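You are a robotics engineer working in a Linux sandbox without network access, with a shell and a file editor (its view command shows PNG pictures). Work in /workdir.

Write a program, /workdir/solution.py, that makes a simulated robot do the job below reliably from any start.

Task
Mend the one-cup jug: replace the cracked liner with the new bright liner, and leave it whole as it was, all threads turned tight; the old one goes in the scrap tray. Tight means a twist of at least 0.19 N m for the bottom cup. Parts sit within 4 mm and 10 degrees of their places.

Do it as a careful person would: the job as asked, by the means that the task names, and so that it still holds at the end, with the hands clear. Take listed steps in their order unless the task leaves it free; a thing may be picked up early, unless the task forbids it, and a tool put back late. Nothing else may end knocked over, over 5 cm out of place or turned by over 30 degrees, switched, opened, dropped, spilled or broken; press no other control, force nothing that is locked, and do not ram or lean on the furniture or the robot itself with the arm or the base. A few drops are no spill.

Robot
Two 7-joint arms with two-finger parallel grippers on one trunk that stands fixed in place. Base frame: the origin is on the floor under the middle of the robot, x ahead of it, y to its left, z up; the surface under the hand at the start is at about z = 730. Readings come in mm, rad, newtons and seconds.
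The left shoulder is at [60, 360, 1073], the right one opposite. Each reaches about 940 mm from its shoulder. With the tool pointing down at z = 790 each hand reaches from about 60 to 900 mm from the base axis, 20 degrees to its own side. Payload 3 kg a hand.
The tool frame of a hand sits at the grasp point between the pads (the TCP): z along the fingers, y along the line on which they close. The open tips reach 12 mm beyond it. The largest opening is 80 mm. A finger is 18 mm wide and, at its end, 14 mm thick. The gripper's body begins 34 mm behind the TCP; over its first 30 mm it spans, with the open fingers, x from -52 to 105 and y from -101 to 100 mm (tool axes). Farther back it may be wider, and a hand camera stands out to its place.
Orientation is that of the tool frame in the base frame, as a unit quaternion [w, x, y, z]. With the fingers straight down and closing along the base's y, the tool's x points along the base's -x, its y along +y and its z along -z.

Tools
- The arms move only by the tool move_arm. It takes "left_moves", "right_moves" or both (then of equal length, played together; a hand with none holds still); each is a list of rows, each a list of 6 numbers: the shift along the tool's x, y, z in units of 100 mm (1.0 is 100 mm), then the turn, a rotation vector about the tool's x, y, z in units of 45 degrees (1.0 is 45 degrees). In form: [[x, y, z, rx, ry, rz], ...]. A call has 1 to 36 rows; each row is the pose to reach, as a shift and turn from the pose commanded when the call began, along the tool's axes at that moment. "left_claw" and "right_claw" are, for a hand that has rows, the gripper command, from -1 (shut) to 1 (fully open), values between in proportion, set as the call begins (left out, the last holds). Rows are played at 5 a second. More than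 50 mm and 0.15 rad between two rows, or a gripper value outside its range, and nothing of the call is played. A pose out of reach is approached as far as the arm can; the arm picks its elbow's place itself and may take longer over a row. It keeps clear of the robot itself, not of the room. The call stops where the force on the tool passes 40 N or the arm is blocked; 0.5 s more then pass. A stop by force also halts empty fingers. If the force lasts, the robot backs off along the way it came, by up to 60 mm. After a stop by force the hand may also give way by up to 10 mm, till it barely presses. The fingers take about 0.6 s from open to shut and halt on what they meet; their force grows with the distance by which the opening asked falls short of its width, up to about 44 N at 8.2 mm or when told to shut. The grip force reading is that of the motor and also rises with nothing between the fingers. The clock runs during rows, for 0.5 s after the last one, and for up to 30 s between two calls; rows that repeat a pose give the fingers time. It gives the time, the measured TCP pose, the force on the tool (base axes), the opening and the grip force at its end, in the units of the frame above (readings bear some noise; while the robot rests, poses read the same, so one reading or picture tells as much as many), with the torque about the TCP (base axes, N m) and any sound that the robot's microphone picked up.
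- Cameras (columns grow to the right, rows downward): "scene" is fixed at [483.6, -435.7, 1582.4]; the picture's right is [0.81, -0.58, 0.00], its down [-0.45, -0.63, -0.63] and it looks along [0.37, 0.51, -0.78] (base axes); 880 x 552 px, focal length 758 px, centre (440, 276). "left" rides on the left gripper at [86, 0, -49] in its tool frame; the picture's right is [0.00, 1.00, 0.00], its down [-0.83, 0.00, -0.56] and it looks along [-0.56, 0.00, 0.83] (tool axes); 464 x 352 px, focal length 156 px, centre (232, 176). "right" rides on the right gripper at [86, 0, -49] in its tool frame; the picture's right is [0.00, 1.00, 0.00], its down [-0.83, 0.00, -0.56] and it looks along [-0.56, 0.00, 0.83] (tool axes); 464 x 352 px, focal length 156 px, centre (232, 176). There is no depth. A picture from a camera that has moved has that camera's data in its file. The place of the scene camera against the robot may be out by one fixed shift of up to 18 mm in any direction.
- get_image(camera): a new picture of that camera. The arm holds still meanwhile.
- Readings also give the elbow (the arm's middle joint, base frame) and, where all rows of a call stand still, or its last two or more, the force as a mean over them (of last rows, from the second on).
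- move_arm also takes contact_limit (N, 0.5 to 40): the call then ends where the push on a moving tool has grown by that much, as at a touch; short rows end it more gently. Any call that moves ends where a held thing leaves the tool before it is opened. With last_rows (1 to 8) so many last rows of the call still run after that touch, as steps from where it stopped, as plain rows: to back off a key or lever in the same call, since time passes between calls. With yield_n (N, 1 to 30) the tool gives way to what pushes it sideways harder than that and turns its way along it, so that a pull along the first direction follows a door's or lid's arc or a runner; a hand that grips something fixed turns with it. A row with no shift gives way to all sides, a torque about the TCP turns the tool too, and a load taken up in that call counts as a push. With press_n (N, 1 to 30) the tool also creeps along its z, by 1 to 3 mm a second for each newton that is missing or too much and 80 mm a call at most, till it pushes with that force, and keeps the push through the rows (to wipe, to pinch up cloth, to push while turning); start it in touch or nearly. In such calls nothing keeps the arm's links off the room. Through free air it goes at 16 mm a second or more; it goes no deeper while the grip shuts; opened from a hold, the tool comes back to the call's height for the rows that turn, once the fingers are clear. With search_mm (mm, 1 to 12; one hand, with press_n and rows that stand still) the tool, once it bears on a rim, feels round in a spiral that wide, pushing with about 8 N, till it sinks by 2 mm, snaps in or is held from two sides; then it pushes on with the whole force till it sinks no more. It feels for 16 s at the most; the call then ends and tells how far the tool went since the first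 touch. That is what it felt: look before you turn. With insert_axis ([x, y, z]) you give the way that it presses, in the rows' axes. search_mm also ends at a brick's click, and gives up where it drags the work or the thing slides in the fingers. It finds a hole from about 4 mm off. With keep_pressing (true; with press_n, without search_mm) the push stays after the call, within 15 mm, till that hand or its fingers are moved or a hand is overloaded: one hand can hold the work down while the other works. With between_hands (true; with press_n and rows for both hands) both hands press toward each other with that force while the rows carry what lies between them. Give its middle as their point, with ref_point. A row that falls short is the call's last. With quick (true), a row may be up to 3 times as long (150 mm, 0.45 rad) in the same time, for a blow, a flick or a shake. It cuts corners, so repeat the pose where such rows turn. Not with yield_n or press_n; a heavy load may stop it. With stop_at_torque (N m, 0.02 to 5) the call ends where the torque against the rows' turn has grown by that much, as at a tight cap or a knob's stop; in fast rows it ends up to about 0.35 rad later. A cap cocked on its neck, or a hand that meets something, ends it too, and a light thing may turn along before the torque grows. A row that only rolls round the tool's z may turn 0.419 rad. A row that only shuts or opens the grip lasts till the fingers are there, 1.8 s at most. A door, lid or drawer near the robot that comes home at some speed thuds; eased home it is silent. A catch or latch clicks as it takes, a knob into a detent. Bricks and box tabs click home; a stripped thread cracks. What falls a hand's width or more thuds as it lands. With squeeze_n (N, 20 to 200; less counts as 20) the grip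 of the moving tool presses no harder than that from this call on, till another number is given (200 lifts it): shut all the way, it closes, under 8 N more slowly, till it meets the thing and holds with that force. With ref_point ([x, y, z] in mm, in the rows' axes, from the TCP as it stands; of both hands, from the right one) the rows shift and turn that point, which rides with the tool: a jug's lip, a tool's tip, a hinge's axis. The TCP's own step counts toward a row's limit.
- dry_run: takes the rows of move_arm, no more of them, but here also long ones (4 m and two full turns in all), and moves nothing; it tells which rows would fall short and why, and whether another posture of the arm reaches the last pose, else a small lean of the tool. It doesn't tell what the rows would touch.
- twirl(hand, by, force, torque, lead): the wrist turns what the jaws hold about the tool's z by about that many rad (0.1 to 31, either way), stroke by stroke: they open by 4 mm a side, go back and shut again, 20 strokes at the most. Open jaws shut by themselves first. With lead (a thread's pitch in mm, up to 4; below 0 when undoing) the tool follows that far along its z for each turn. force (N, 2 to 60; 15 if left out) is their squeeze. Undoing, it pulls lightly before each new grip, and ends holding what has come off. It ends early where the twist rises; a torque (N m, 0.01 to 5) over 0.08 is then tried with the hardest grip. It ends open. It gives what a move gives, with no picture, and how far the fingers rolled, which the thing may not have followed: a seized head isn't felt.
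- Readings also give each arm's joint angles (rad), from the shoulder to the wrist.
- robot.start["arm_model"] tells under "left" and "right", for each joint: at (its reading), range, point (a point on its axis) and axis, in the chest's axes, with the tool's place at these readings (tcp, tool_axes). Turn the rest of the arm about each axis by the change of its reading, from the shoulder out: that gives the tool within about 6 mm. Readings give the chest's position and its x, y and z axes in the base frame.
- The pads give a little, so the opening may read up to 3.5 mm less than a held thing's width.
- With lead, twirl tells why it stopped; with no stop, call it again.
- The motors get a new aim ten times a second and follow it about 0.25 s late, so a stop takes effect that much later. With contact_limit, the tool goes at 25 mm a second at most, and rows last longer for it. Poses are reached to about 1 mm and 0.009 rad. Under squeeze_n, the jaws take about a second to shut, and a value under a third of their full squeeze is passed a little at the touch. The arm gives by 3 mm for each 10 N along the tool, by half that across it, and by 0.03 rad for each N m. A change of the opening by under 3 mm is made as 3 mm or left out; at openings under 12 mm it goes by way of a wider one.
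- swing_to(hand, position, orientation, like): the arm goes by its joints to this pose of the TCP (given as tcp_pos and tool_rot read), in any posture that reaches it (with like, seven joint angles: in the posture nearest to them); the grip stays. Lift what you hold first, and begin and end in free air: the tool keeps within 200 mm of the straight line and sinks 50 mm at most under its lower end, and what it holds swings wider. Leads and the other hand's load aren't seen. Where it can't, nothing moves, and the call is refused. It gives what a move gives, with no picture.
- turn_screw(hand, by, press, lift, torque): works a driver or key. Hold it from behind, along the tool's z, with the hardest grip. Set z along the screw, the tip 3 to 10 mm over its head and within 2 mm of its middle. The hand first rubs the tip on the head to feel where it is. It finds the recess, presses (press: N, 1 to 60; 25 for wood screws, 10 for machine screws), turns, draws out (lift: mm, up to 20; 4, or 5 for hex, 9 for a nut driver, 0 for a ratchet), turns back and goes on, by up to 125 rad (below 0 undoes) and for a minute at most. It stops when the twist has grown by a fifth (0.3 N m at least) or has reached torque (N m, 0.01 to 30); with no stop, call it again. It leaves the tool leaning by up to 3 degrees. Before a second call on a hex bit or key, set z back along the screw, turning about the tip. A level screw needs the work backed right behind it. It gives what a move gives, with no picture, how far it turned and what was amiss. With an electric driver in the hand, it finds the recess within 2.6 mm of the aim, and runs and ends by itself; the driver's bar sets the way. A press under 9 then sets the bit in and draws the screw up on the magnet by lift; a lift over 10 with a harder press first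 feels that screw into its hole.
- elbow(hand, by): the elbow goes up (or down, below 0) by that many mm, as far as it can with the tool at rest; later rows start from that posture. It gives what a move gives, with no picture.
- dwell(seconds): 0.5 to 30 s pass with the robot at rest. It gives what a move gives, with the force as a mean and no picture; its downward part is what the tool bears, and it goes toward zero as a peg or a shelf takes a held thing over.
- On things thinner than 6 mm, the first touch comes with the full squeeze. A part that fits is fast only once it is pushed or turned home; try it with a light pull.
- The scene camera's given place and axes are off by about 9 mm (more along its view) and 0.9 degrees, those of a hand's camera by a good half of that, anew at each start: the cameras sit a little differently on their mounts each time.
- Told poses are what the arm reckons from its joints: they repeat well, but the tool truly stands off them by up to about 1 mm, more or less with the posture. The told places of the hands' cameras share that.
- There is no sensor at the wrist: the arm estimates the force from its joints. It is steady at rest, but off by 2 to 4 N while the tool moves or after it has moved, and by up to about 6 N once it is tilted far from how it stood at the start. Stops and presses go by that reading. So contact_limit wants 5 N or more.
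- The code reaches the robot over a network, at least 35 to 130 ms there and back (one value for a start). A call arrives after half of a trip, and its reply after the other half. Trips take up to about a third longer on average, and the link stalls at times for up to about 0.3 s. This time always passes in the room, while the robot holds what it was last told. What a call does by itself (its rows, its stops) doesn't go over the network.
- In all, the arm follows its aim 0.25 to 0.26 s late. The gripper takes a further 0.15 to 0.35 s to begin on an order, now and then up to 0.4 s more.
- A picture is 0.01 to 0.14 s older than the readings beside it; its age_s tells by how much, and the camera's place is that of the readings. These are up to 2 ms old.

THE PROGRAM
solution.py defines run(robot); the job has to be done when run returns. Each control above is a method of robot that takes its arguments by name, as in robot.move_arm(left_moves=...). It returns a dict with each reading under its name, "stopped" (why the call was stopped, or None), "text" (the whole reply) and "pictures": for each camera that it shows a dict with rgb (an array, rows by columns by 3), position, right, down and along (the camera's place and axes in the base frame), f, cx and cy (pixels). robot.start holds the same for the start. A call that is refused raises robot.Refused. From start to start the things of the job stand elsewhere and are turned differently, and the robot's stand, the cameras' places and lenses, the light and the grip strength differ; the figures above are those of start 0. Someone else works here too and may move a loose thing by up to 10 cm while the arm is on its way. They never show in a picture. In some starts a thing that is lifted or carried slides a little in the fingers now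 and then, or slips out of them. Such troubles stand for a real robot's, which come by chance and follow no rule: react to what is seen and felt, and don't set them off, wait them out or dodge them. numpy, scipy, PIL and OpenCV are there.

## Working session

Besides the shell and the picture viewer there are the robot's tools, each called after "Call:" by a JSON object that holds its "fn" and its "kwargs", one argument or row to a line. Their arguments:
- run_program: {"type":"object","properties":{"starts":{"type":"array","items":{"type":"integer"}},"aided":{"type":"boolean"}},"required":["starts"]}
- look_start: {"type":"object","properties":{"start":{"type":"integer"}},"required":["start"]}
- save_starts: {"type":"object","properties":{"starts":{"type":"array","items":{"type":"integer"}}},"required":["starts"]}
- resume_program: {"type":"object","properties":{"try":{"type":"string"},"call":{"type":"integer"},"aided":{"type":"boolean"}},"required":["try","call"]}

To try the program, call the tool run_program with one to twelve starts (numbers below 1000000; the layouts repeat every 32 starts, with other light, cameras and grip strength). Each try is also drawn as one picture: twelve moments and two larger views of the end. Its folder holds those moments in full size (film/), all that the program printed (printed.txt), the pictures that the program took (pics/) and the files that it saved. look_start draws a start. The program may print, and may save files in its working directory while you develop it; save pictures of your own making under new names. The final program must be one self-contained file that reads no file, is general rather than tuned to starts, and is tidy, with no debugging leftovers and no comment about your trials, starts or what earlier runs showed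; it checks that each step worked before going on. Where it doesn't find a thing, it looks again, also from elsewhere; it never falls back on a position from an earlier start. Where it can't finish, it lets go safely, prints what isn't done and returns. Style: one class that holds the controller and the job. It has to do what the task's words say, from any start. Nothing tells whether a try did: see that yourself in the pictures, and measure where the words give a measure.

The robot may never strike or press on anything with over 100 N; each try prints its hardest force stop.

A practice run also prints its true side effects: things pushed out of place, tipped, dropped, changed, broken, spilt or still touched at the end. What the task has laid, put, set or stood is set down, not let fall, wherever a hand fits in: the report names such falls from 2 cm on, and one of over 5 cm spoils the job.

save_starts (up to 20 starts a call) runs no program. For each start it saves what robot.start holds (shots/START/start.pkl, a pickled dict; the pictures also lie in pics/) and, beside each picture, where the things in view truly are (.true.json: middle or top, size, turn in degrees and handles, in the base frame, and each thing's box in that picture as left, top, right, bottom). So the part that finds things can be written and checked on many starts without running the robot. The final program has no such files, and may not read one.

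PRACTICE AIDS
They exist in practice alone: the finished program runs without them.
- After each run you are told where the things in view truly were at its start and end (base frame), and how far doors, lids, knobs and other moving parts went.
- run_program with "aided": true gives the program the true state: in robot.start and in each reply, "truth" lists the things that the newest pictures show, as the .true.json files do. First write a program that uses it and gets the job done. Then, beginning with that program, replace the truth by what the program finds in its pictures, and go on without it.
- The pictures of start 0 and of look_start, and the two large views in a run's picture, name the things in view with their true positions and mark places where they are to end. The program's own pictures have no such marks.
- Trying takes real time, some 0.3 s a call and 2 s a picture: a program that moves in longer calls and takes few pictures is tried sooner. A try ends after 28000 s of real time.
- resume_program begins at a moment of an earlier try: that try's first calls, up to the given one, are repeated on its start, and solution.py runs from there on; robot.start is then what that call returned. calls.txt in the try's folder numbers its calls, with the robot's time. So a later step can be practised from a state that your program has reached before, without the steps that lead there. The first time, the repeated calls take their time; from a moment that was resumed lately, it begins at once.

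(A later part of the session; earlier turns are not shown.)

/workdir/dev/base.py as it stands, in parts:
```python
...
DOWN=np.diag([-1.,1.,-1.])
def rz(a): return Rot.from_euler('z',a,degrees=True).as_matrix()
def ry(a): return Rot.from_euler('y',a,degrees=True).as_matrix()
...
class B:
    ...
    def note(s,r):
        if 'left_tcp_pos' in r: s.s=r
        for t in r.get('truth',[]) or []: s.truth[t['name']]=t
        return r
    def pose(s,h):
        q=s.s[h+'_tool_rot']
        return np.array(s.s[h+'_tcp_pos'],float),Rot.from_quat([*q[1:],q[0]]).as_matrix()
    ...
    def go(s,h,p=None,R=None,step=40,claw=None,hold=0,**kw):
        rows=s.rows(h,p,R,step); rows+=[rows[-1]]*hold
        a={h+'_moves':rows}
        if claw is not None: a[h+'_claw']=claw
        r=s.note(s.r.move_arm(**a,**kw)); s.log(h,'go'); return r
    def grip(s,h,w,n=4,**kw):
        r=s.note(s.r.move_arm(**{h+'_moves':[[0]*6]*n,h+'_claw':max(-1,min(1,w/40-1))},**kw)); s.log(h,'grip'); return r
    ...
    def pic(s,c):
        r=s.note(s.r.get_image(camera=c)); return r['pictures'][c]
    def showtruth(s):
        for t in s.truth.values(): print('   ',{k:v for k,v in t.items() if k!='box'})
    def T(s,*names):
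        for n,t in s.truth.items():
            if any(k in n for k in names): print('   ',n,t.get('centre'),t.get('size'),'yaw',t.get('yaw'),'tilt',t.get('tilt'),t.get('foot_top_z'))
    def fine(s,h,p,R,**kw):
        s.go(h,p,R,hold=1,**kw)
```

Call:
{"fn": "resume_program", "kwargs": {
  "try": "runs/006_start0",
  "call": 66,
  "aided": true
}}

```text
start 0: the program ran to its end; ended at 230 s after 57 calls; force stops 0; side effects: none; picture: runs/008_start0/film.png
truly, at the start (base frame, mm): one-cup jug middle [758.0, 59.0, 802.0], turned -90.0 degrees; bright liner middle [651.0, 187.0, 799.0], turned -21.0 degrees; bottom cup middle [758.0, 80.0, 885.0], turned -90.0 degrees; scrap top [793.0, -166.0, 734.0], turned -73.0 degrees
truly, at the end (base frame, mm): one-cup jug middle [767.0, 61.0, 802.0], turned -62.0 degrees; bright liner middle [651.0, 187.0, 799.0], turned -21.0 degrees; centring ring middle [750.0, 213.0, 735.0], turned 43.0 degrees; tip cap middle [560.0, 130.0, 736.0], turned -53.0 degrees; pressure pad middle [559.0, 59.0, 738.0], turned -62.0 degrees; bottom cup middle [560.0, 330.0, 764.0], turned 94.0 degrees; cracked liner middle [757.0, 80.0, 823.0], turned -53.0 degrees; scrap top [793.0, -166.0, 734.0], turned -73.0 degrees; scrap tray middle [793.0, -166.0, 747.0], turned -73.0 degrees
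79.8 g 0.1 stop None []
go left t 209.4 [479.8, 199.1, 760.5] [-0.003, 0.0, 1.0, -0.001] F [1.1, 0.3, 2.0] T [-0.14, 0.03, 0.21] w 79.8 g 0.0 stop None []
go left t 212.4 [479.9, 199.9, 742.1] [0.0, 0.0, 1.0, 0.002] F [0.0, -0.9, 1.5] T [-0.2, -0.07, 0.12] w 79.8 g 0.2 stop stopped in row 12 (left hand): the force on the tool changed by as much as was asked; the commanded pose now lies on the row's line, as far along as the tool got ["stopped in row 12 (left hand): the force on the tool changed by as much as was asked; the commanded pose now lies on the row's line, as far along as the tool got"]
grip left t 213.9 [479.9, 199.9, 742.1] [0.001, 0.0, 1.0, 0.003] F [0.3, -1.1, 1.5] T [-0.19, -0.08, 0.14] w 79.8 g 0.4 stop None []
    centring ring [750.0, 213.0, 735.0] [58.0, 58.0, 11.0] yaw 43.0 tilt 0 [730.0, 741.0]
go left t 215.6 [479.5, 201.5, 939.5] [0.001, -0.001, 1.0, -0.002] F [0.5, -0.5, 1.0] T [0.05, 0.09, -0.1] w 79.8 g 0.0 stop None []
go left t 218.0 [756.4, 77.9, 929.3] [-0.003, 0.004, 1.0, 0.0] F [-0.2, -0.4, 0.1] T [-0.02, -0.02, 0.21] w 67.8 g 0.0 stop None []
go left t 221.0 [757.9, 79.2, 875.5] [0.003, -0.001, 1.0, 0.0] F [0.8, 1.8, 0.7] T [-0.28, 0.02, 0.19] w 67.8 g 0.1 stop None []
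grip left t 222.9 [757.9, 79.3, 875.6] [0.003, -0.001, 1.0, 0.0] F [0.8, 1.7, 0.7] T [-0.28, 0.02, 0.19] w 45.9 g 28.4 stop None []
go left t 227.0 [757.3, 79.2, 890.0] [-0.003, -0.001, 1.0, -0.001] F [-1.2, -0.5, -1.4] T [-0.1, -0.31, -0.04] w 45.9 g 28.0 stop None []
    one-cup jug [767.0, 61.0, 802.0] [107.0, 66.0, 120.0] yaw -62.0 tilt 0 [742.0, 862.0]
    cracked liner [757.0, 79.0, 838.0] [47.0, 47.0, 138.0] yaw -61.0 tilt 1 [768.0, 907.0]
go left t 228.2 [756.9, 78.5, 915.2] [-0.002, 0.0, 1.0, -0.001] F [-0.7, -1.0, -0.2] T [-0.09, -0.35, -0.04] w 33.6 g 0.0 stop stopped in row 4 (left hand): the held thing left the tool; the commanded pose is now the measured one ['stopped in row 4 (left hand): the held thing left the tool; the commanded pose is now the measured one']
    one-cup jug [767.0, 61.0, 802.0] [107.0, 66.0, 120.0] yaw -62.0 tilt 0 [742.0, 862.0]
    cracked liner [757.0, 80.0, 823.0] [47.0, 47.0, 138.0] yaw -53.0 tilt 0 [754.0, 892.0]
go left t 230.2 [559.5, 0.3, 1009.5] [0.003, -0.001, 1.0, 0.0] F [0.6, -0.7, -0.4] T [0.06, 0.08, 0.02] w 0.0 g 34.0 stop None []
    one-cup jug [767.0, 61.0, 802.0] [107.0, 66.0, 120.0] yaw -62.0 tilt 0 [742.0, 862.0]
    cracked liner [757.0, 80.0, 823.0] [47.0, 47.0, 138.0] yaw -53.0 tilt 0 [754.0, 892.0]
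```

```bash
cd /workdir; cut -c1-200 runs/008_start0/printed.txt; ls runs/008_start0/pics/*.png | xargs -n1 basename | tr '\n' ' '; tail -4 runs/008_start0/calls.txt
```

```text
go left t 167.1 [757.0, 79.2, 875.0] [0.001, 0.0, 1.0, -0.001] F [-1.4, 1.5, 1.6] T [-0.09, -0.16, 0.25] w 80.1 g 0.0 stop None []
grip left t 169.2 [757.1, 79.3, 875.1] [0.001, 0.0, 1.0, -0.001] F [-1.5, 1.2, 1.6] T [-0.07, -0.18, 0.25] w 56.4 g 44.2 stop None []
    centring ring [757.0, 79.0, 868.0] [58.0, 58.0, 11.0] yaw -62.0 tilt 0 [862.0, 873.0]
go left t 170.6 [756.6, 78.9, 884.8] [-0.003, 0.0, 1.0, 0.002] F [-1.5, -0.1, -2.1] T [0.0, -0.22, 0.02] w 56.4 g 44.0 stop None []
    centring ring [756.0, 79.0, 878.0] [58.0, 58.0, 11.0] yaw -62.0 tilt 1 [872.0, 883.0]
go left t 172.9 [757.3, 78.6, 900.2] [0.001, 0.0, 1.0, -0.001] F [0.3, -1.1, -1.1] T [0.09, -0.08, -0.16] w 56.1 g 43.9 stop None []
    centring ring [757.0, 78.0, 891.0] [58.0, 58.0, 11.0] yaw -63.0 tilt 0 [886.0, 897.0]
go left t 174.3 [757.0, 78.8, 914.2] [0.002, 0.0, 1.0, -0.001] F [-0.6, -0.2, -1.3] T [-0.09, -0.16, -0.14] w 7.5 g 0.1 stop stopped in row 4 (left hand): the held thing left the tool; the commanded p
    centring ring [757.0, 76.0, 878.0] [58.0, 58.0, 11.0] yaw -70.0 tilt 18 [861.0, 895.0]
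go left t 176.2 [756.7, 78.8, 920.0] [0.001, 0.0, 1.0, -0.001] F [-0.2, 2.3, -0.7] T [-0.22, -0.18, -0.01] w 79.8 g 0.0 stop None []
    centring ring [757.0, 80.0, 868.0] [58.0, 58.0, 11.0] yaw -71.0 tilt 0 [862.0, 873.0]
go left t 179.1 [756.9, 79.3, 874.9] [-0.003, 0.0, 1.0, 0.002] F [1.2, 1.1, -0.7] T [-0.16, 0.0, 0.18] w 79.8 g 0.0 stop None []
grip left t 180.8 [757.0, 79.4, 875.0] [-0.003, 0.0, 1.0, 0.002] F [1.3, 1.2, -0.6] T [-0.14, 0.02, 0.18] w 56.1 g 44.0 stop None []
    centring ring [757.0, 79.0, 868.0] [58.0, 58.0, 11.0] yaw -71.0 tilt 0 [862.0, 874.0]
go left t 182.2 [756.8, 79.5, 884.6] [0.001, 0.0, 1.0, -0.001] F [1.2, -0.6, -0.5] T [0.02, 0.03, -0.05] w 56.1 g 44.2 stop None []
    centring ring [757.0, 79.0, 877.0] [58.0, 58.0, 11.0] yaw -71.0 tilt 0 [871.0, 883.0]
go left t 184.6 [756.7, 79.2, 900.0] [0.001, 0.0, 1.0, -0.001] F [0.5, 0.4, -0.9] T [-0.06, -0.02, 0.0] w 55.8 g 44.6 stop None []
    centring ring [757.0, 79.0, 891.0] [58.0, 58.0, 11.0] yaw -70.0 tilt 0 [886.0, 897.0]
go left t 185.9 [757.6, 78.8, 915.1] [0.002, 0.0, 1.0, -0.001] F [0.2, 1.9, -1.3] T [-0.24, -0.08, -0.1] w 0.0 g 31.8 stop stopped in row 5 (left hand): the held thing left the tool; the commanded pos
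    centring ring [757.0, 98.0, 876.0] [58.0, 58.0, 11.0] yaw 30.0 tilt 52 [840.0, 911.0]
go left t 187.8 [757.2, 78.8, 919.9] [0.001, 0.001, 1.0, -0.001] F [0.8, -0.3, 0.0] T [-0.02, 0.0, 0.01] w 79.8 g 0.0 stop None []
    centring ring [757.0, 98.0, 876.0] [58.0, 58.0, 11.0] yaw 30.0 tilt 52 [841.0, 911.0]
go left t 190.7 [756.8, 79.1, 874.3] [-0.003, 0.001, 1.0, 0.002] F [-0.3, 1.5, 2.9] T [-0.21, -0.02, 0.03] w 79.8 g 0.1 stop None []
grip left t 192.8 [756.7, 79.1, 874.3] [-0.003, 0.001, 1.0, 0.002] F [-0.3, 1.6, 2.8] T [-0.22, -0.02, 0.03] w 45.6 g 44.0 stop None []
    centring ring [757.0, 97.0, 876.0] [58.0, 58.0, 11.0] yaw 30.0 tilt 52 [841.0, 911.0]
go left t 194.2 [756.6, 79.3, 885.1] [0.001, 0.001, 1.0, -0.001] F [-1.1, 0.0, -0.4] T [-0.1, -0.33, -0.09] w 45.6 g 43.7 stop None []
    centring ring [755.0, 101.0, 878.0] [58.0, 58.0, 11.0] yaw 24.0 tilt 62 [840.0, 916.0]
go left t 196.1 [756.8, 79.1, 919.8] [0.0, -0.003, 1.0, -0.001] F [-0.7, -1.0, -0.7] T [0.06, -0.09, -0.05] w 79.8 g 0.1 stop None []
    centring ring [756.0, 97.0, 876.0] [58.0, 58.0, 11.0] yaw 30.0 tilt 52 [841.0, 911.0]
go left t 198.9 [757.5, 78.8, 874.6] [0.0, 0.001, 1.0, -0.001] F [-0.3, 0.5, 0.4] T [-0.16, -0.02, 0.31] w 79.8 g 0.1 stop None []
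grip left t 200.7 [757.5, 78.8, 874.7] [0.0, 0.001, 1.0, -0.001] F [-0.2, 0.3, 0.4] T [-0.15, -0.03, 0.3] w 45.6 g 44.1 stop None []
    centring ring [756.0, 98.0, 876.0] [58.0, 58.0, 11.0] yaw 30.0 tilt 52 [841.0, 911.0]
go left t 202.1 [757.4, 78.7, 885.3] [0.0, 0.001, 1.0, -0.001] F [1.8, -0.6, -2.6] T [-0.16, 0.21, -0.01] w 45.6 g 43.9 stop None []
    centring ring [756.0, 101.0, 878.0] [58.0, 58.0, 11.0] yaw 25.0 tilt 62 [840.0, 916.0]
go left t 204.0 [756.3, 79.0, 919.3] [0.003, 0.001, 1.0, 0.003] F [0.1, 1.5, -0.4] T [-0.38, -0.02, 0.04] w 79.8 g 0.1 stop None []
    centring ring [750.0, 213.0, 735.0] [58.0, 58.0, 11.0] yaw 43.0 tilt 0 [730.0, 741.0]
go left t 205.9 [561.1, -10.5, 941.0] [-0.001, -0.003, 1.0, 0.002] F [0.3, 0.9, -0.6] T [-0.13, 0.02, 0.12] w 79.8 g 0.0 stop None []
    centring ring [750.0, 213.0, 735.0] [58.0, 58.0, 11.0] yaw 43.0 tilt 0 [730.0, 741.0]
go left t 207.8 [479.6, 200.1, 939.4] [0.0, 0.0, 1.0, -0.002] F [-0.4, -0.7, 0.1] T [0.0, -0.2, -0.02] w 79.8 g 0.1 stop None []
go left t 209.4 [479.8, 199.1, 760.5] [-0.003, 0.0, 1.0, -0.001] F [1.1, 0.3, 2.0] T [-0.14, 0.03, 0.21] w 79.8 g 0.0 stop None []
go left t 212.4 [479.9, 199.9, 742.1] [0.0, 0.0, 1.0, 0.002] F [0.0, -0.9, 1.5] T [-0.2, -0.07, 0.12] w 79.8 g 0.2 stop stopped in row 12 (left hand): the force on the tool changed by as much as was a
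grip left t 213.9 [479.9, 199.9, 742.1] [0.001, 0.0, 1.0, 0.003] F [0.3, -1.1, 1.5] T [-0.19, -0.08, 0.14] w 79.8 g 0.4 stop None []
    centring ring [750.0, 213.0, 735.0] [58.0, 58.0, 11.0] yaw 43.0 tilt 0 [730.0, 741.0]
go left t 215.6 [479.5, 201.5, 939.5] [0.001, -0.001, 1.0, -0.002] F [0.5, -0.5, 1.0] T [0.05, 0.09, -0.1] w 79.8 g 0.0 stop None []
go left t 218.0 [756.4, 77.9, 929.3] [-0.003, 0.004, 1.0, 0.0] F [-0.2, -0.4, 0.1] T [-0.02, -0.02, 0.21] w 67.8 g 0.0 stop None []
go left t 221.0 [757.9, 79.2, 875.5] [0.003, -0.001, 1.0, 0.0] F [0.8, 1.8, 0.7] T [-0.28, 0.02, 0.19] w 67.8 g 0.1 stop None []
grip left t 222.9 [757.9, 79.3, 875.6] [0.003, -0.001, 1.0, 0.0] F [0.8, 1.7, 0.7] T [-0.28, 0.02, 0.19] w 45.9 g 28.4 stop None []
go left t 227.0 [757.3, 79.2, 890.0] [-0.003, -0.001, 1.0, -0.001] F [-1.2, -0.5, -1.4] T [-0.1, -0.31, -0.04] w 45.9 g 28.0 stop None []
    one-cup jug [767.0, 61.0, 802.0] [107.0, 66.0, 120.0] yaw -62.0 tilt 0 [742.0, 862.0]
    cracked liner [757.0, 79.0, 838.0] [47.0, 47.0, 138.0] yaw -61.0 tilt 1 [768.0, 907.0]
go left t 228.2 [756.9, 78.5, 915.2] [-0.002, 0.0, 1.0, -0.001] F [-0.7, -1.0, -0.2] T [-0.09, -0.35, -0.04] w 33.6 g 0.0 stop stopped in row 4 (left hand): the held thing left the tool; the commanded
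    one-cup jug [767.0, 61.0, 802.0] [107.0, 66.0, 120.0] yaw -62.0 tilt 0 [742.0, 862.0]
    cracked liner [757.0, 80.0, 823.0] [47.0, 47.0, 138.0] yaw -53.0 tilt 0 [754.0, 892.0]
go left t 230.2 [559.5, 0.3, 1009.5] [0.003, -0.001, 1.0, 0.0] F [0.6, -0.7, -0.4] T [0.06, 0.08, 0.02] w 0.0 g 34.0 stop None []
    one-cup jug [767.0, 61.0, 802.0] [107.0, 66.0, 120.0] yaw -62.0 tilt 0 [742.0, 862.0]
    cracked liner [757.0, 80.0, 823.0] [47.0, 47.0, 138.0] yaw -53.0 tilt 0 [754.0, 892.0]
091_left.png 093_left.png 095_left.png 097_left.png 102_left.png 104_left.png 106_left.png 108_left.png 113_left.png 115_left.png 120_left.png 122_left.png 124_scene.png 125_right.png 129_left.png 131_left.png 135_left.png 137_left.png 139_left.png 141_left.png 143_left.png 144_scene.png 146_scene.png 147_right.png 148_left.png 120 230.2 s move_arm
121 230.2 s get_image
122 230.3 s get_image
123 230.4 s get_image
```

```bash
cd /workdir; cat > dev/e6.py <<'E'
def run(robot):
    b=B(robot); h='left'
    b.log=lambda *a:None
    b.go('right',[450,-330,1100],DOWN)
    for k in range(8):
        c=np.array(b.truth['bright liner']['centre'])
        if b.truth['bright liner']['tilt']>5: print('fallen'); b.T('bright'); break
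        z=838 if k%2==0 else 851
        b.go(h,[c[0],c[1],max(900,b.pose(h)[0][2])],DOWN,claw=1)
        b.fine(h,[c[0],c[1],z],DOWN,step=20)
        b.grip(h,0,n=1,squeeze_n=30 if k<4 else 200)
        out=[]
        for dz in (10,25,40,55,70,40,10):
            t0=b.s['t']
            r=b.go(h,[c[0],c[1],z+dz],DOWN,step=8,hold=1)
            out.append((dz,round(r['t']-t0,1),r['left_width'],r['left_grip_force']))
            if r['stopped']: out.append(r['stopped'][:70]); break
        b.pic(h); t=b.truth['bright liner']
        print(k,z,out,'top-tcp',round(t['foot_top_z'][1]-b.pose(h)[0][2],1),'was',868-z,t['tilt'])
        if not r['stopped']: b.go(h,[c[0],c[1],z-3],DOWN,step=3,contact_limit=6)
        b.grip(h,80,n=2); b.go(h,[c[0],c[1],900],DOWN); b.pic(h)
E
cat dev/base.py dev/e6.py > solution.py
```

```text
(no output)
```

Call:
{"fn": "run_program", "kwargs": {
  "starts": [0,1,3,4,5,6],
  "aided": true
}}

```text
start 0: the program ran to its end; ended at 147 s after 121 calls; force stops 0; side effects: none; picture: runs/009_start0/film.png
truly, at the start (base frame, mm): one-cup jug middle [758.0, 59.0, 802.0], turned -90.0 degrees; bright liner middle [651.0, 187.0, 799.0], turned -21.0 degrees; bottom cup middle [758.0, 80.0, 885.0], turned -90.0 degrees; scrap top [793.0, -166.0, 734.0], turned -73.0 degrees
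truly, at the end (base frame, mm): one-cup jug middle [758.0, 59.0, 802.0], turned -90.0 degrees; bright liner middle [647.0, 190.0, 799.0], turned -12.0 degrees; bottom cup middle [758.0, 80.0, 885.0], turned -90.0 degrees; scrap top [793.0, -166.0, 734.0], turned -73.0 degrees; pump bellows middle [708.0, 525.0, 744.0], turned -90.0 degrees; leaflet middle [1013.0, 44.0, 973.0], turned -89.0 degrees; pump spring middle [783.0, 520.0, 743.0], turned -90.0 degrees; press cap middle [863.0, 500.0, 737.0], turned -90.0 degrees; scrap tray middle [793.0, -166.0, 747.0], turned -73.0 degrees
0 838 [(10, 1.1, 46.5, 29.6), (25, 1.2, 46.5, 29.8), (40, 1.2, 46.5, 29.6), (55, 1.2, 46.5, 29.6), (70, 1.2, 46.5, 29.4), (40, 1.6, 46.5, 29.3), (10, 1.6, 46.5, 30.0)] top-tcp 31.6 was 30 1
1 851 [(10, 1.2, 46.2, 25.9), (25, 1.2, 46.2, 26.2), (40, 1.2, 46.2, 26.5), (55, 1.1, 46.2, 26.4), (70, 1.2, 46.2, 26.6), (40, 1.6, 45.9, 25.7), (10, 1.6, 45.9, 25.5)] top-tcp 16.4 was 17 0
2 838 [(10, 1.2, 46.5, 29.9), (25, 1.7, 43.8, 25.0), (40, 1.1, 43.8, 24.8), (55, 1.2, 43.8, 25.1), (70, 1.2, 43.8, 24.6), (40, 1.6, 43.8, 24.7), (10, 1.6, 43.8, 24.3)] top-tcp 7.6 was 30 1
3 851 [(10, 1.1, 45.6, 29.5), (25, 1.3, 45.6, 29.3), (40, 1.1, 45.6, 29.4), (55, 1.2, 45.6, 29.6), (70, 1.2, 45.6, 29.6), (40, 1.7, 45.6, 30.3), (10, 1.5, 45.6, 29.8)] top-tcp 17.4 was 17 0
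4 838 [(10, 1.2, 45.9, 44.2), (25, 1.2, 45.9, 44.3), (40, 1.2, 45.9, 44.6), (55, 1.2, 45.9, 44.2), (70, 1.3, 45.9, 43.9), (40, 1.6, 45.9, 44.1), (10, 1.5, 45.9, 44.2)] top-tcp 29.9 was 30 1
5 851 [(10, 1.2, 45.6, 43.9), (25, 1.2, 45.6, 43.8), (40, 1.2, 45.6, 43.5), (55, 1.2, 45.6, 43.3), (70, 1.2, 45.6, 43.9), (40, 1.6, 45.6, 44.2), (10, 1.6, 45.6, 43.8)] top-tcp 16.6 was 17 1
6 838 [(10, 1.2, 45.6, 44.2), (25, 1.2, 45.6, 43.9), (40, 1.2, 45.6, 44.0), (55, 1.2, 45.6, 44.1), (70, 1.2, 45.6, 43.7), (40, 1.6, 45.6, 43.7), (10, 1.6, 45.6, 44.0)] top-tcp 30.6 was 30 1
7 851 [(10, 1.2, 45.6, 43.8), (25, 1.2, 45.6, 43.7), (40, 1.2, 45.6, 43.4), (55, 1.2, 45.6, 43.4), (70, 1.2, 45.6, 44.2), (40, 1.6, 45.6, 44.1), (10, 1.6, 45.6, 44.0)] top-tcp 16.8 was 17 0

start 1: the program ran to its end; ended at 144 s after 121 calls; force stops 0; side effects: none; picture: runs/009_start1/film.png
truly, at the start (base frame, mm): one-cup jug middle [708.0, 10.0, 802.0], turned -90.0 degrees; bright liner middle [672.0, 218.0, 799.0], turned -151.0 degrees; bottom cup middle [708.0, 30.0, 885.0], turned -90.0 degrees; scrap top [738.0, -228.0, 734.0], turned -108.0 degrees; scrap tray middle [738.0, -228.0, 747.0], turned -108.0 degrees
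truly, at the end (base frame, mm): one-cup jug middle [708.0, 10.0, 802.0], turned -90.0 degrees; bright liner middle [674.0, 216.0, 799.0], turned -152.0 degrees; bottom cup middle [708.0, 30.0, 885.0], turned -90.0 degrees; scrap top [738.0, -228.0, 734.0], turned -108.0 degrees; pump bellows middle [658.0, 475.0, 744.0], turned -90.0 degrees; pump spring middle [733.0, 470.0, 743.0], turned -90.0 degrees; press cap middle [813.0, 450.0, 737.0], turned -90.0 degrees; leaflet middle [966.0, -21.0, 973.0], turned -88.0 degrees; pump collar middle [823.0, 540.0, 741.0], turned -90.0 degrees
0 838 [(10, 1.2, 46.2, 28.3), (25, 1.2, 46.2, 28.8), (40, 1.1, 46.2, 27.9), (55, 1.3, 46.2, 28.4), (70, 1.2, 46.2, 28.2), (40, 1.5, 46.2, 28.5), (10, 1.6, 46.2, 27.6)] top-tcp 29.8 was 30 0
1 851 [(10, 1.1, 46.1, 27.8), (25, 1.2, 46.1, 27.3), (40, 1.2, 46.1, 27.0), (55, 1.1, 46.1, 27.4), (70, 1.2, 46.1, 27.7), (40, 1.6, 46.1, 27.5), (10, 1.5, 45.9, 27.6)] top-tcp 17.4 was 17 1
2 838 [(10, 1.2, 46.2, 28.4), (25, 1.1, 46.2, 28.3), (40, 1.2, 46.2, 28.5), (55, 1.2, 46.2, 28.1), (70, 1.1, 46.2, 28.2), (40, 1.6, 46.2, 27.8), (10, 1.6, 46.2, 28.8)] top-tcp 30.3 was 30 0
3 851 [(10, 1.1, 45.9, 27.5), (25, 1.2, 45.9, 27.9), (40, 1.2, 45.9, 28.0), (55, 1.1, 45.9, 27.3), (70, 1.2, 45.9, 27.3), (40, 1.6, 45.9, 27.6), (10, 1.5, 45.9, 27.8)] top-tcp 16.6 was 17 0
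4 838 [(10, 1.1, 46.2, 42.1), (25, 1.2, 46.2, 41.3), (40, 1.2, 46.2, 41.1), (55, 1.1, 46.2, 40.8), (70, 1.2, 46.2, 40.8), (40, 1.6, 46.2, 41.1), (10, 1.5, 46.2, 41.1)] top-tcp 31.4 was 30 1
5 851 [(10, 1.2, 45.8, 41.7), (25, 1.2, 45.8, 41.3), (40, 1.1, 45.8, 41.2), (55, 1.2, 45.8, 41.9), (70, 1.1, 45.8, 41.4), (40, 1.6, 45.8, 41.8), (10, 1.6, 45.8, 41.6)] top-tcp 17.2 was 17 0
6 838 [(10, 1.2, 46.2, 42.4), (25, 1.1, 46.2, 42.0), (40, 1.2, 46.2, 42.5), (55, 1.2, 46.2, 42.3), (70, 1.1, 46.2, 41.9), (40, 1.6, 46.2, 41.8), (10, 1.6, 46.2, 41.8)] top-tcp 29.7 was 30 0
7 851 [(10, 1.1, 45.8, 41.7), (25, 1.2, 45.8, 42.2), (40, 1.1, 45.8, 41.7), (55, 1.2, 45.8, 41.3), (70, 1.2, 45.8, 41.9), (40, 1.5, 45.8, 41.9), (10, 1.6, 45.8, 41.9)] top-tcp 17.1 was 17 0

start 3: the program ran to its end; ended at 142 s after 121 calls; force stops 0; side effects: none; picture: runs/009_start3/film.png
truly, at the start (base frame, mm): one-cup jug middle [758.0, 60.0, 802.0], turned -90.0 degrees; bright liner middle [582.0, 145.0, 799.0], turned 23.0 degrees; bottom cup middle [758.0, 80.0, 885.0], turned -90.0 degrees; scrap top [826.0, -202.0, 734.0], turned -71.0 degrees; scrap tray middle [826.0, -202.0, 747.0], turned -71.0 degrees; pump bellows middle [708.0, 525.0, 744.0], turned -90.0 degrees
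truly, at the end (base frame, mm): one-cup jug middle [758.0, 60.0, 802.0], turned -90.0 degrees; bright liner middle [579.0, 147.0, 799.0], turned 22.0 degrees; bottom cup middle [758.0, 80.0, 885.0], turned -90.0 degrees; scrap top [826.0, -202.0, 734.0], turned -71.0 degrees; pump bellows middle [708.0, 525.0, 744.0], turned -90.0 degrees; leaflet middle [1019.0, 17.0, 973.0], turned -92.0 degrees
0 838 [(10, 1.2, 46.4, 31.7), (25, 1.2, 46.4, 31.4), (40, 1.1, 46.4, 31.9), (55, 1.2, 46.4, 32.3), (70, 1.1, 46.4, 31.2), (40, 1.6, 46.4, 31.7), (10, 1.5, 46.4, 32.2)] top-tcp 31.4 was 30 1
1 851 [(10, 1.1, 46.1, 32.8), (25, 1.2, 46.1, 32.6), (40, 1.1, 46.1, 32.0), (55, 1.2, 46.1, 31.9), (70, 1.2, 46.1, 31.9), (40, 1.5, 46.1, 32.1), (10, 1.6, 46.1, 32.2)] top-tcp 17.8 was 17 0
2 838 [(10, 1.2, 46.4, 32.4), (25, 1.1, 46.4, 32.6), (40, 1.2, 46.4, 31.9), (55, 1.1, 46.4, 32.1), (70, 1.2, 46.4, 31.5), (40, 1.6, 46.4, 32.0), (10, 1.5, 46.4, 31.7)] top-tcp 30.2 was 30 0
3 851 [(10, 1.2, 46.1, 32.0), (25, 1.2, 46.1, 31.2), (40, 1.1, 46.1, 31.1), (55, 1.2, 46.1, 31.4), (70, 1.1, 46.1, 31.4), (40, 1.6, 46.1, 31.2), (10, 1.5, 46.1, 32.0)] top-tcp 16.8 was 17 0
4 838 [(10, 1.2, 46.4, 31.6), (25, 1.1, 46.4, 32.2), (40, 1.2, 46.4, 31.8), (55, 1.1, 46.4, 31.6), (70, 1.2, 46.4, 31.7), (40, 1.5, 46.4, 32.4), (10, 1.6, 46.4, 32.0)] top-tcp 29.9 was 30 1
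5 851 [(10, 1.2, 46.1, 31.7), (25, 1.1, 46.1, 31.5), (40, 1.2, 46.1, 32.2), (55, 1.1, 46.1, 31.8), (70, 1.2, 46.1, 31.4), (40, 1.6, 46.1, 31.6), (10, 1.5, 46.1, 32.1)] top-tcp 18.3 was 17 0
6 838 [(10, 1.1, 46.4, 32.0), (25, 1.2, 46.4, 31.7), (40, 1.1, 46.4, 32.0), (55, 1.2, 46.4, 31.3), (70, 1.1, 46.4, 30.9), (40, 1.6, 46.4, 31.7), (10, 1.5, 46.4, 31.7)] top-tcp 30.8 was 30 0
7 851 [(10, 1.2, 46.1, 31.9), (25, 1.2, 46.1, 31.7), (40, 1.1, 46.1, 31.5), (55, 1.2, 46.1, 31.4), (70, 1.1, 46.1, 31.5), (40, 1.6, 46.1, 31.6), (10, 1.5, 46.1, 31.8)] top-tcp 17.3 was 17 1

start 4: the program ran to its end; ended at 152 s after 121 calls; force stops 0; side effects: none; picture: runs/009_start4/film.png
truly, at the start (base frame, mm): one-cup jug middle [758.0, 110.0, 802.0], turned -90.0 degrees; bright liner middle [692.0, 276.0, 799.0], turned -22.0 degrees; bottom cup middle [758.0, 130.0, 885.0], turned -90.0 degrees; scrap top [701.0, -105.0, 734.0], turned -104.0 degrees; scrap tray middle [701.0, -105.0, 747.0], turned -104.0 degrees
truly, at the end (base frame, mm): one-cup jug middle [758.0, 110.0, 802.0], turned -90.0 degrees; bright liner middle [687.0, 267.0, 799.0], turned -11.0 degrees; bottom cup middle [758.0, 130.0, 885.0], turned -90.0 degrees; scrap top [701.0, -105.0, 734.0], turned -104.0 degrees; pump bellows middle [708.0, 575.0, 744.0], turned -90.0 degrees; pump spring middle [783.0, 570.0, 743.0], turned -90.0 degrees; press cap middle [863.0, 550.0, 737.0], turned -90.0 degrees; leaflet middle [1023.0, 67.0, 973.0], turned -89.0 degrees; scrap tray middle [701.0, -105.0, 747.0], turned -104.0 degrees; pump collar middle [873.0, 640.0, 741.0], turned -90.0 degrees
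0 838 [(10, 1.3, 46.5, 29.2), (25, 1.2, 46.5, 29.1), (40, 1.2, 46.5, 29.4), (55, 1.2, 46.5, 29.2), (70, 1.2, 46.5, 29.3), (40, 1.6, 46.5, 29.3), (10, 1.7, 46.5, 29.4)] top-tcp 31.0 was 30 0
1 851 [(10, 1.2, 46.2, 25.9), (25, 1.2, 46.2, 26.4), (40, 1.2, 45.9, 23.9), (55, 1.2, 45.9, 23.9), (70, 1.2, 45.9, 24.1), (40, 1.7, 45.9, 23.8), (10, 1.6, 45.9, 24.2)] top-tcp 14.7 was 17 0
2 838 [(10, 1.2, 46.5, 28.6), (25, 1.2, 46.5, 28.3), (40, 1.2, 46.5, 28.6), (55, 1.2, 46.5, 28.4), (70, 1.4, 46.5, 28.4), (40, 1.6, 46.5, 29.0), (10, 1.6, 46.5, 29.0)] top-tcp 30.5 was 30 1
3 851 [(10, 1.2, 45.9, 28.0), (25, 1.2, 45.9, 27.9), (40, 1.3, 45.9, 28.0), (55, 1.2, 45.9, 27.6), (70, 1.2, 45.9, 27.9), (40, 1.6, 45.9, 28.5), (10, 1.6, 45.9, 28.0)] top-tcp 17.3 was 17 0
4 838 [(10, 1.2, 46.2, 43.1), (25, 1.7, 42.6, 42.3), (40, 1.3, 42.6, 42.7), (55, 1.3, 42.6, 42.3), (70, 1.2, 42.6, 42.7), (40, 1.6, 42.6, 42.4), (10, 1.6, 42.6, 41.7)] top-tcp 7.6 was 30 4
5 851 [(10, 1.2, 45.5, 42.5), (25, 1.2, 45.5, 42.5), (40, 1.3, 45.5, 42.1), (55, 1.2, 45.5, 41.9), (70, 1.2, 45.5, 42.4), (40, 1.6, 45.5, 42.6), (10, 1.6, 45.5, 42.5)] top-tcp 17.2 was 17 0
6 838 [(10, 1.3, 45.9, 42.6), (25, 1.3, 45.9, 42.5), (40, 1.2, 45.9, 43.4), (55, 1.3, 45.9, 43.1), (70, 1.2, 45.9, 43.0), (40, 1.6, 45.9, 42.8), (10, 1.6, 45.9, 42.9)] top-tcp 30.1 was 30 0
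7 851 [(10, 1.2, 45.5, 42.5), (25, 1.2, 45.5, 42.4), (40, 1.2, 45.5, 42.5), (55, 1.2, 45.5, 43.0), (70, 1.3, 45.5, 42.7), (40, 1.6, 45.5, 42.7), (10, 1.6, 45.5, 42.1)] top-tcp 18.3 was 17 0

start 5: the program ran to its end; ended at 145 s after 121 calls; force stops 0; side effects: none; picture: runs/009_start5/film.png
truly, at the start (base frame, mm): one-cup jug middle [708.0, 10.0, 802.0], turned -90.0 degrees; bright liner middle [728.0, 177.0, 799.0], turned -113.0 degrees; bottom cup middle [708.0, 30.0, 885.0], turned -90.0 degrees; scrap top [793.0, -203.0, 734.0], turned -84.0 degrees; scrap tray middle [793.0, -203.0, 747.0], turned -84.0 degrees
truly, at the end (base frame, mm): one-cup jug middle [708.0, 10.0, 802.0], turned -90.0 degrees; bright liner middle [730.0, 172.0, 799.0], turned -113.0 degrees; bottom cup middle [708.0, 30.0, 885.0], turned -90.0 degrees; scrap top [793.0, -203.0, 734.0], turned -84.0 degrees; leaflet middle [972.0, -15.0, 973.0], turned -89.0 degrees; press cap middle [813.0, 450.0, 737.0], turned -90.0 degrees; pump spring middle [733.0, 470.0, 743.0], turned -90.0 degrees; pump bellows middle [658.0, 475.0, 744.0], turned -90.0 degrees; pump collar middle [823.0, 540.0, 741.0], turned -90.0 degrees; scrap tray middle [793.0, -203.0, 747.0], turned -84.0 degrees; taped badge box middle [1073.0, 380.0, 765.0], turned -96.0 degrees
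0 838 [(10, 1.2, 46.4, 29.3), (25, 1.1, 46.4, 29.9), (40, 1.2, 46.4, 29.8), (55, 1.2, 46.4, 28.9), (70, 1.1, 46.4, 29.5), (40, 1.6, 46.4, 29.5), (10, 1.6, 46.4, 30.0)] top-tcp 31.1 was 30 1
1 851 [(10, 1.2, 46.0, 29.2), (25, 1.1, 46.0, 29.5), (40, 1.2, 46.0, 29.0), (55, 1.2, 46.0, 29.8), (70, 1.2, 46.0, 29.1), (40, 1.5, 46.0, 29.3), (10, 1.6, 46.0, 29.5)] top-tcp 17.6 was 17 1
2 838 [(10, 1.1, 46.4, 29.0), (25, 1.2, 46.4, 29.7), (40, 1.2, 46.4, 29.7), (55, 1.1, 46.4, 28.8), (70, 1.2, 46.4, 29.8), (40, 1.6, 46.4, 29.7), (10, 1.5, 46.4, 29.3)] top-tcp 29.9 was 30 0
3 851 [(10, 1.1, 46.0, 29.4), (25, 1.2, 46.0, 29.1), (40, 1.2, 46.0, 29.8), (55, 1.1, 46.0, 29.5), (70, 1.2, 46.0, 29.1), (40, 1.6, 46.0, 29.4), (10, 1.5, 46.0, 29.5)] top-tcp 16.8 was 17 0
4 838 [(10, 1.2, 46.4, 36.5), (25, 1.2, 46.4, 36.7), (40, 1.1, 46.4, 36.8), (55, 1.2, 46.4, 36.8), (70, 1.2, 46.4, 36.9), (40, 1.5, 46.4, 36.8), (10, 1.6, 46.4, 36.4)] top-tcp 30.7 was 30 1
5 851 [(10, 1.2, 46.0, 36.6), (25, 1.2, 46.0, 36.6), (40, 1.1, 46.0, 36.5), (55, 1.2, 46.0, 36.3), (70, 1.2, 46.0, 35.9), (40, 1.5, 46.0, 36.5), (10, 1.6, 46.0, 36.1)] top-tcp 17.3 was 17 0
6 838 [(10, 1.2, 46.4, 36.7), (25, 1.2, 46.4, 35.8), (40, 1.1, 46.4, 36.6), (55, 1.2, 46.4, 36.5), (70, 1.2, 46.4, 36.6), (40, 1.6, 46.4, 37.1), (10, 1.5, 46.4, 36.4)] top-tcp 30.3 was 30 0
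7 851 [(10, 1.2, 46.0, 37.0), (25, 1.2, 46.0, 37.1), (40, 1.1, 46.0, 37.2), (55, 1.2, 46.0, 36.5), (70, 1.2, 46.0, 37.0), (40, 1.5, 46.0, 37.1), (10, 1.6, 46.0, 37.7)] top-tcp 17.1 was 17 1

start 6: the program ran to its end; ended at 149 s after 121 calls; force stops 0; side effects: none; picture: runs/009_start6/film.png
truly, at the start (base frame, mm): one-cup jug middle [758.0, 160.0, 802.0], turned -90.0 degrees; bright liner middle [751.0, 320.0, 799.0], turned 67.0 degrees; bottom cup middle [758.0, 180.0, 885.0], turned -90.0 degrees; scrap top [780.0, -55.0, 734.0], turned -115.0 degrees; scrap tray middle [780.0, -55.0, 747.0], turned -115.0 degrees
truly, at the end (base frame, mm): one-cup jug middle [758.0, 160.0, 802.0], turned -90.0 degrees; bright liner middle [751.0, 318.0, 799.0], turned 66.0 degrees; bottom cup middle [758.0, 180.0, 885.0], turned -90.0 degrees; scrap top [780.0, -55.0, 734.0], turned -115.0 degrees; leaflet middle [1018.0, 122.0, 973.0], turned -92.0 degrees; pump spring middle [783.0, 620.0, 743.0], turned -90.0 degrees; press cap middle [863.0, 600.0, 737.0], turned -90.0 degrees; pump bellows middle [708.0, 625.0, 744.0], turned -90.0 degrees; scrap tray middle [780.0, -55.0, 747.0], turned -115.0 degrees; pump collar middle [873.0, 690.0, 741.0], turned -90.0 degrees; taped badge box middle [1123.0, 530.0, 765.0], turned -96.0 degrees
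0 838 [(10, 1.2, 46.7, 31.4), (25, 1.9, 42.9, 31.4), (40, 1.2, 42.9, 31.5), (55, 1.2, 42.9, 31.2), (70, 1.2, 42.9, 31.5), (40, 1.7, 42.9, 30.4), (10, 1.6, 42.9, 31.1)] top-tcp 5.3 was 30 2
1 851 [(10, 1.2, 46.2, 31.5), (25, 1.2, 46.2, 31.5), (40, 1.2, 46.2, 31.2), (55, 1.3, 46.2, 31.1), (70, 1.2, 46.2, 31.6), (40, 1.6, 46.2, 30.9), (10, 1.6, 46.2, 31.2)] top-tcp 17.9 was 17 1
2 838 [(10, 1.2, 46.4, 31.9), (25, 1.2, 46.4, 32.5), (40, 1.2, 46.4, 32.0), (55, 1.2, 46.4, 30.9), (70, 1.2, 46.4, 32.5), (40, 1.6, 46.4, 31.9), (10, 1.6, 46.4, 31.8)] top-tcp 30.7 was 30 1
3 851 [(10, 1.2, 46.2, 31.4), (25, 1.2, 46.2, 31.4), (40, 1.2, 46.2, 31.4), (55, 1.2, 46.2, 31.5), (70, 1.2, 46.2, 31.0), (40, 1.6, 46.2, 31.5), (10, 1.7, 46.2, 31.2)] top-tcp 17.5 was 17 1
4 838 [(10, 1.2, 46.4, 31.0), (25, 1.2, 46.4, 30.6), (40, 1.2, 46.4, 32.0), (55, 1.2, 46.4, 31.7), (70, 1.2, 46.4, 32.1), (40, 1.6, 46.4, 31.7), (10, 1.6, 46.4, 31.7)] top-tcp 30.3 was 30 0
5 851 [(10, 1.2, 46.2, 31.0), (25, 1.3, 46.2, 32.0), (40, 1.2, 46.2, 32.4), (55, 1.2, 46.2, 31.9), (70, 1.4, 46.2, 32.1), (40, 1.6, 46.2, 31.4), (10, 1.7, 46.2, 31.6)] top-tcp 16.0 was 17 1
6 838 [(10, 1.3, 46.4, 31.5), (25, 1.2, 46.4, 32.2), (40, 1.2, 46.4, 32.3), (55, 1.2, 46.4, 32.3), (70, 1.2, 46.4, 31.5), (40, 1.6, 46.4, 32.4), (10, 1.6, 46.4, 31.8)] top-tcp 29.5 was 30 0
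7 851 [(10, 1.2, 46.2, 31.9), (25, 1.2, 46.2, 31.5), (40, 1.2, 46.2, 31.8), (55, 1.3, 46.2, 32.0), (70, 1.2, 46.2, 31.3), (40, 1.6, 46.2, 31.5), (10, 1.6, 46.2, 31.9)] top-tcp 16.9 was 17 1
```

```bash
cd /workdir; cat > dev/e7.py <<'E'
def run(robot):
    b=B(robot); h='left'
    log=b.log; b.log=lambda *a:None
    J=np.array(b.truth['bottom cup']['centre'][:2])
    # right camera looks straight up from low
    Rr=rz(90)@ry(-100)@DOWN
    b.go('right',[450,-250,1000],DOWN)
    b.go('right',[450,-50,880],Rr); log('right','r')
    cam=b.pic('right'); print(cam['position'],cam['along'])
    S=cam['position']+cam['along']*130
    def show(dz):
        b.go(h,[S[0],S[1]+30,1080],DOWN); b.go(h,[S[0],S[1]+30,S[2]+dz],DOWN,hold=1); log(h,'show'); b.pic('right'); b.pic(h); b.go(h,[S[0],S[1]+30,1080],DOWN)
    def put(xy,z,w):
        b.go(h,[*xy,1020],DOWN); b.go(h,[*xy,z+12],DOWN); b.go(h,[*xy,z-6],DOWN,step=2,contact_limit=6); log(h,'put'); b.grip(h,w); b.pic(h); b.go(h,[*xy,1000],DOWN)
    def take(z,w,name,dx=0,lift=60):
        c=np.array(b.truth[name]['centre'][:2])+[dx,0]
        b.go(h,[*c,1000],DOWN); b.fine(h,[*c,z+30],DOWN,claw=w/40-1); b.pic(h); b.fine(h,[*c,z],DOWN,step=5,contact_limit=8); b.grip(h,0,n=1,squeeze_n=25); log(h,'took '+name);b.pic(h); b.T(name)
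        b.go(h,[*c,z+lift],DOWN,step=8,hold=1); b.pic(h); log(h,'lifted'); b.T(name)
    b.go(h,[*J,1000],DOWN); b.fine(h,[*J,917.5],DOWN); b.grip(h,0,n=1,squeeze_n=30); log(h,'cup')
    for k in range(3):
        r=b.note(robot.twirl(hand=h,by=-25,force=30,lead=-3)); log(h,'twirl')
        if r['stopped']: break
    p,R=b.pose(h); b.go(h,p+[0,0,75],R,step=8)
    show(70); put([430,380],797,70)
    b.go(h,[*J,1000],DOWN); b.pic(h)
    take(898,56,'pressure pad',dx=3); show(15); put([540,380],744,56)
    b.go(h,[*J,1000],DOWN); b.pic(h)
    take(897,30,'tip cap',dx=2); show(0); put([500,250],743,30)
    take(875,76,'centring ring',dx=0); show(10); put([420,250],743,76)
    take(875,70,'cracked liner',dx=0,lift=140); 
    b.go(h,[S[0],S[1]+60,1150],DOWN); b.pic('right'); b.pic('scene')
    put([600,100],851,70)
    b.go(h,[*(J+[86,0]-[30,0]),980],DOWN); b.pic(h)
    b.go(h,[*J,980],DOWN); b.go(h,[*J,900],DOWN);b.pic(h); b.go(h,[*J,1000],DOWN)
    b.showtruth()
E
cat dev/base.py dev/e7.py > solution.py
```

```text
(no output)
```

Call:
{"fn": "run_program", "kwargs": {
  "starts": [1],
  "aided": true
}}

```text
start 1: the program ran to its end; ended at 219 s after 104 calls; force stops 0; side effects: none; picture: runs/010_start1/film.png
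truly, at the start (base frame, mm): one-cup jug middle [708.0, 10.0, 802.0], turned -90.0 degrees; bright liner middle [672.0, 218.0, 799.0], turned -151.0 degrees; bottom cup middle [708.0, 30.0, 885.0], turned -90.0 degrees; scrap top [738.0, -228.0, 734.0], turned -108.0 degrees; scrap tray middle [738.0, -228.0, 747.0], turned -108.0 degrees
truly, at the end (base frame, mm): one-cup jug middle [716.0, 12.0, 802.0], turned -62.0 degrees; bright liner middle [672.0, 218.0, 799.0], turned -151.0 degrees; centring ring middle [707.0, 31.0, 868.0], turned -56.0 degrees; bottom cup middle [431.0, 382.0, 764.0], turned 89.0 degrees; cracked liner middle [707.0, 30.0, 823.0], turned -62.0 degrees; scrap top [738.0, -228.0, 734.0], turned -108.0 degrees; leaflet middle [966.0, -21.0, 973.0], turned -88.0 degrees; scrap tray middle [738.0, -228.0, 747.0], turned -108.0 degrees
now the measured one']
    cracked liner [707.0, 30.0, 823.0] [47.0, 47.0, 138.0] yaw -62.0 tilt 0 [754.0, 892.0]
put left t 210.4 [600.5, 99.7, 845.4] [0.0, -0.002, 1.0, -0.001] F [-2.1, 1.1, 0.6] T [-0.05, -0.18, -0.01] w 0.0 g 20.6 stop None []
    {'name': 'one-cup jug', 'centre': [716.0, 12.0, 802.0], 'size': [107.0, 66.0, 120.0], 'yaw': -62.0, 'tilt': 0, 'foot_top_z': [742.0, 862.0]}
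    {'name': 'bright liner', 'centre': [672.0, 218.0, 799.0], 'size': [47.0, 47.0, 138.0], 'yaw': -151.0, 'tilt': 0, 'foot_top_z': [730.0, 868.0]}
    {'name': 'bottom cup', 'centre': [431.0, 382.0, 764.0], 'size': [66.0, 66.0, 68.0], 'yaw': 89.0, 'tilt': 0, 'foot_top_z': [730.0, 798.0]}
    {'name': 'scrap', 'top': [738.0, -228.0, 734.0], 'size': [184.0, 104.0], 'yaw': -108.0}
    {'name': 'scrap tray', 'centre': [738.0, -228.0, 747.0], 'size': [190.0, 110.0, 35.0], 'yaw': -108.0, 'tilt': 0, 'foot_top_z': [730.0, 765.0]}
    {'name': 'leaflet', 'centre': [966.0, -21.0, 973.0], 'size': [420.0, 193.0, 265.0], 'yaw': -88.0, 'tilt': 0, 'foot_top_z': [840.0, 1105.0]}
    {'name': 'pressure pad', 'centre': [537.0, 379.0, 738.0], 'size': [38.0, 38.0, 16.0], 'yaw': -62.0, 'tilt': 0, 'foot_top_z': [730.0, 746.0]}
    {'name': 'centring ring', 'centre': [707.0, 31.0, 868.0], 'size': [58.0, 58.0, 11.0], 'yaw': -56.0, 'tilt': 0, 'foot_top_z': [862.0, 873.0]}
    {'name': 'cracked liner', 'centre': [707.0, 30.0, 823.0], 'size': [47.0, 47.0, 138.0], 'yaw': -62.0, 'tilt': 0, 'foot_top_z': [754.0, 892.0]}
    {'name': 'pump bellows', 'centre': [658.0, 475.0, 744.0], 'size': [49.0, 49.0, 28.0], 'yaw': -90.0, 'tilt': 0, 'foot_top_z': [730.0, 758.0]}
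    {'name': 'pump spring', 'centre': [733.0, 470.0, 743.0], 'size': [22.0, 22.0, 27.0], 'yaw': -90.0, 'tilt': 0, 'foot_top_z': [730.0, 757.0]}
    {'name': 'press cap', 'centre': [813.0, 450.0, 737.0], 'size': [42.0, 42.0, 14.0], 'yaw': -90.0, 'tilt': 0, 'foot_top_z': [730.0, 744.0]}
    {'name': 'pump collar', 'centre': [823.0, 540.0, 741.0], 'size': [65.0, 65.0, 22.0], 'yaw': -90.0, 'tilt': 0, 'foot_top_z': [730.0, 751.0]}
    {'name': 'neck seal', 'centre': [663.0, 735.0, 734.0], 'size': [56.0, 56.0, 8.0], 'yaw': -90.0, 'tilt': 0, 'foot_top_z': [730.0, 738.0]}
    {'name': 'tip cap', 'centre': [497.0, 250.0, 736.0], 'size': [14.0, 14.0, 12.0], 'yaw': -62.0, 'tilt': 0, 'foot_top_z': [730.0, 742.0]}
    {'name': 'push plate', 'centre': [823.0, 635.0, 744.0], 'size': [49.0, 49.0, 28.0], 'yaw': -90.0, 'tilt': 0, 'foot_top_z': [730.0, 758.0]}
```

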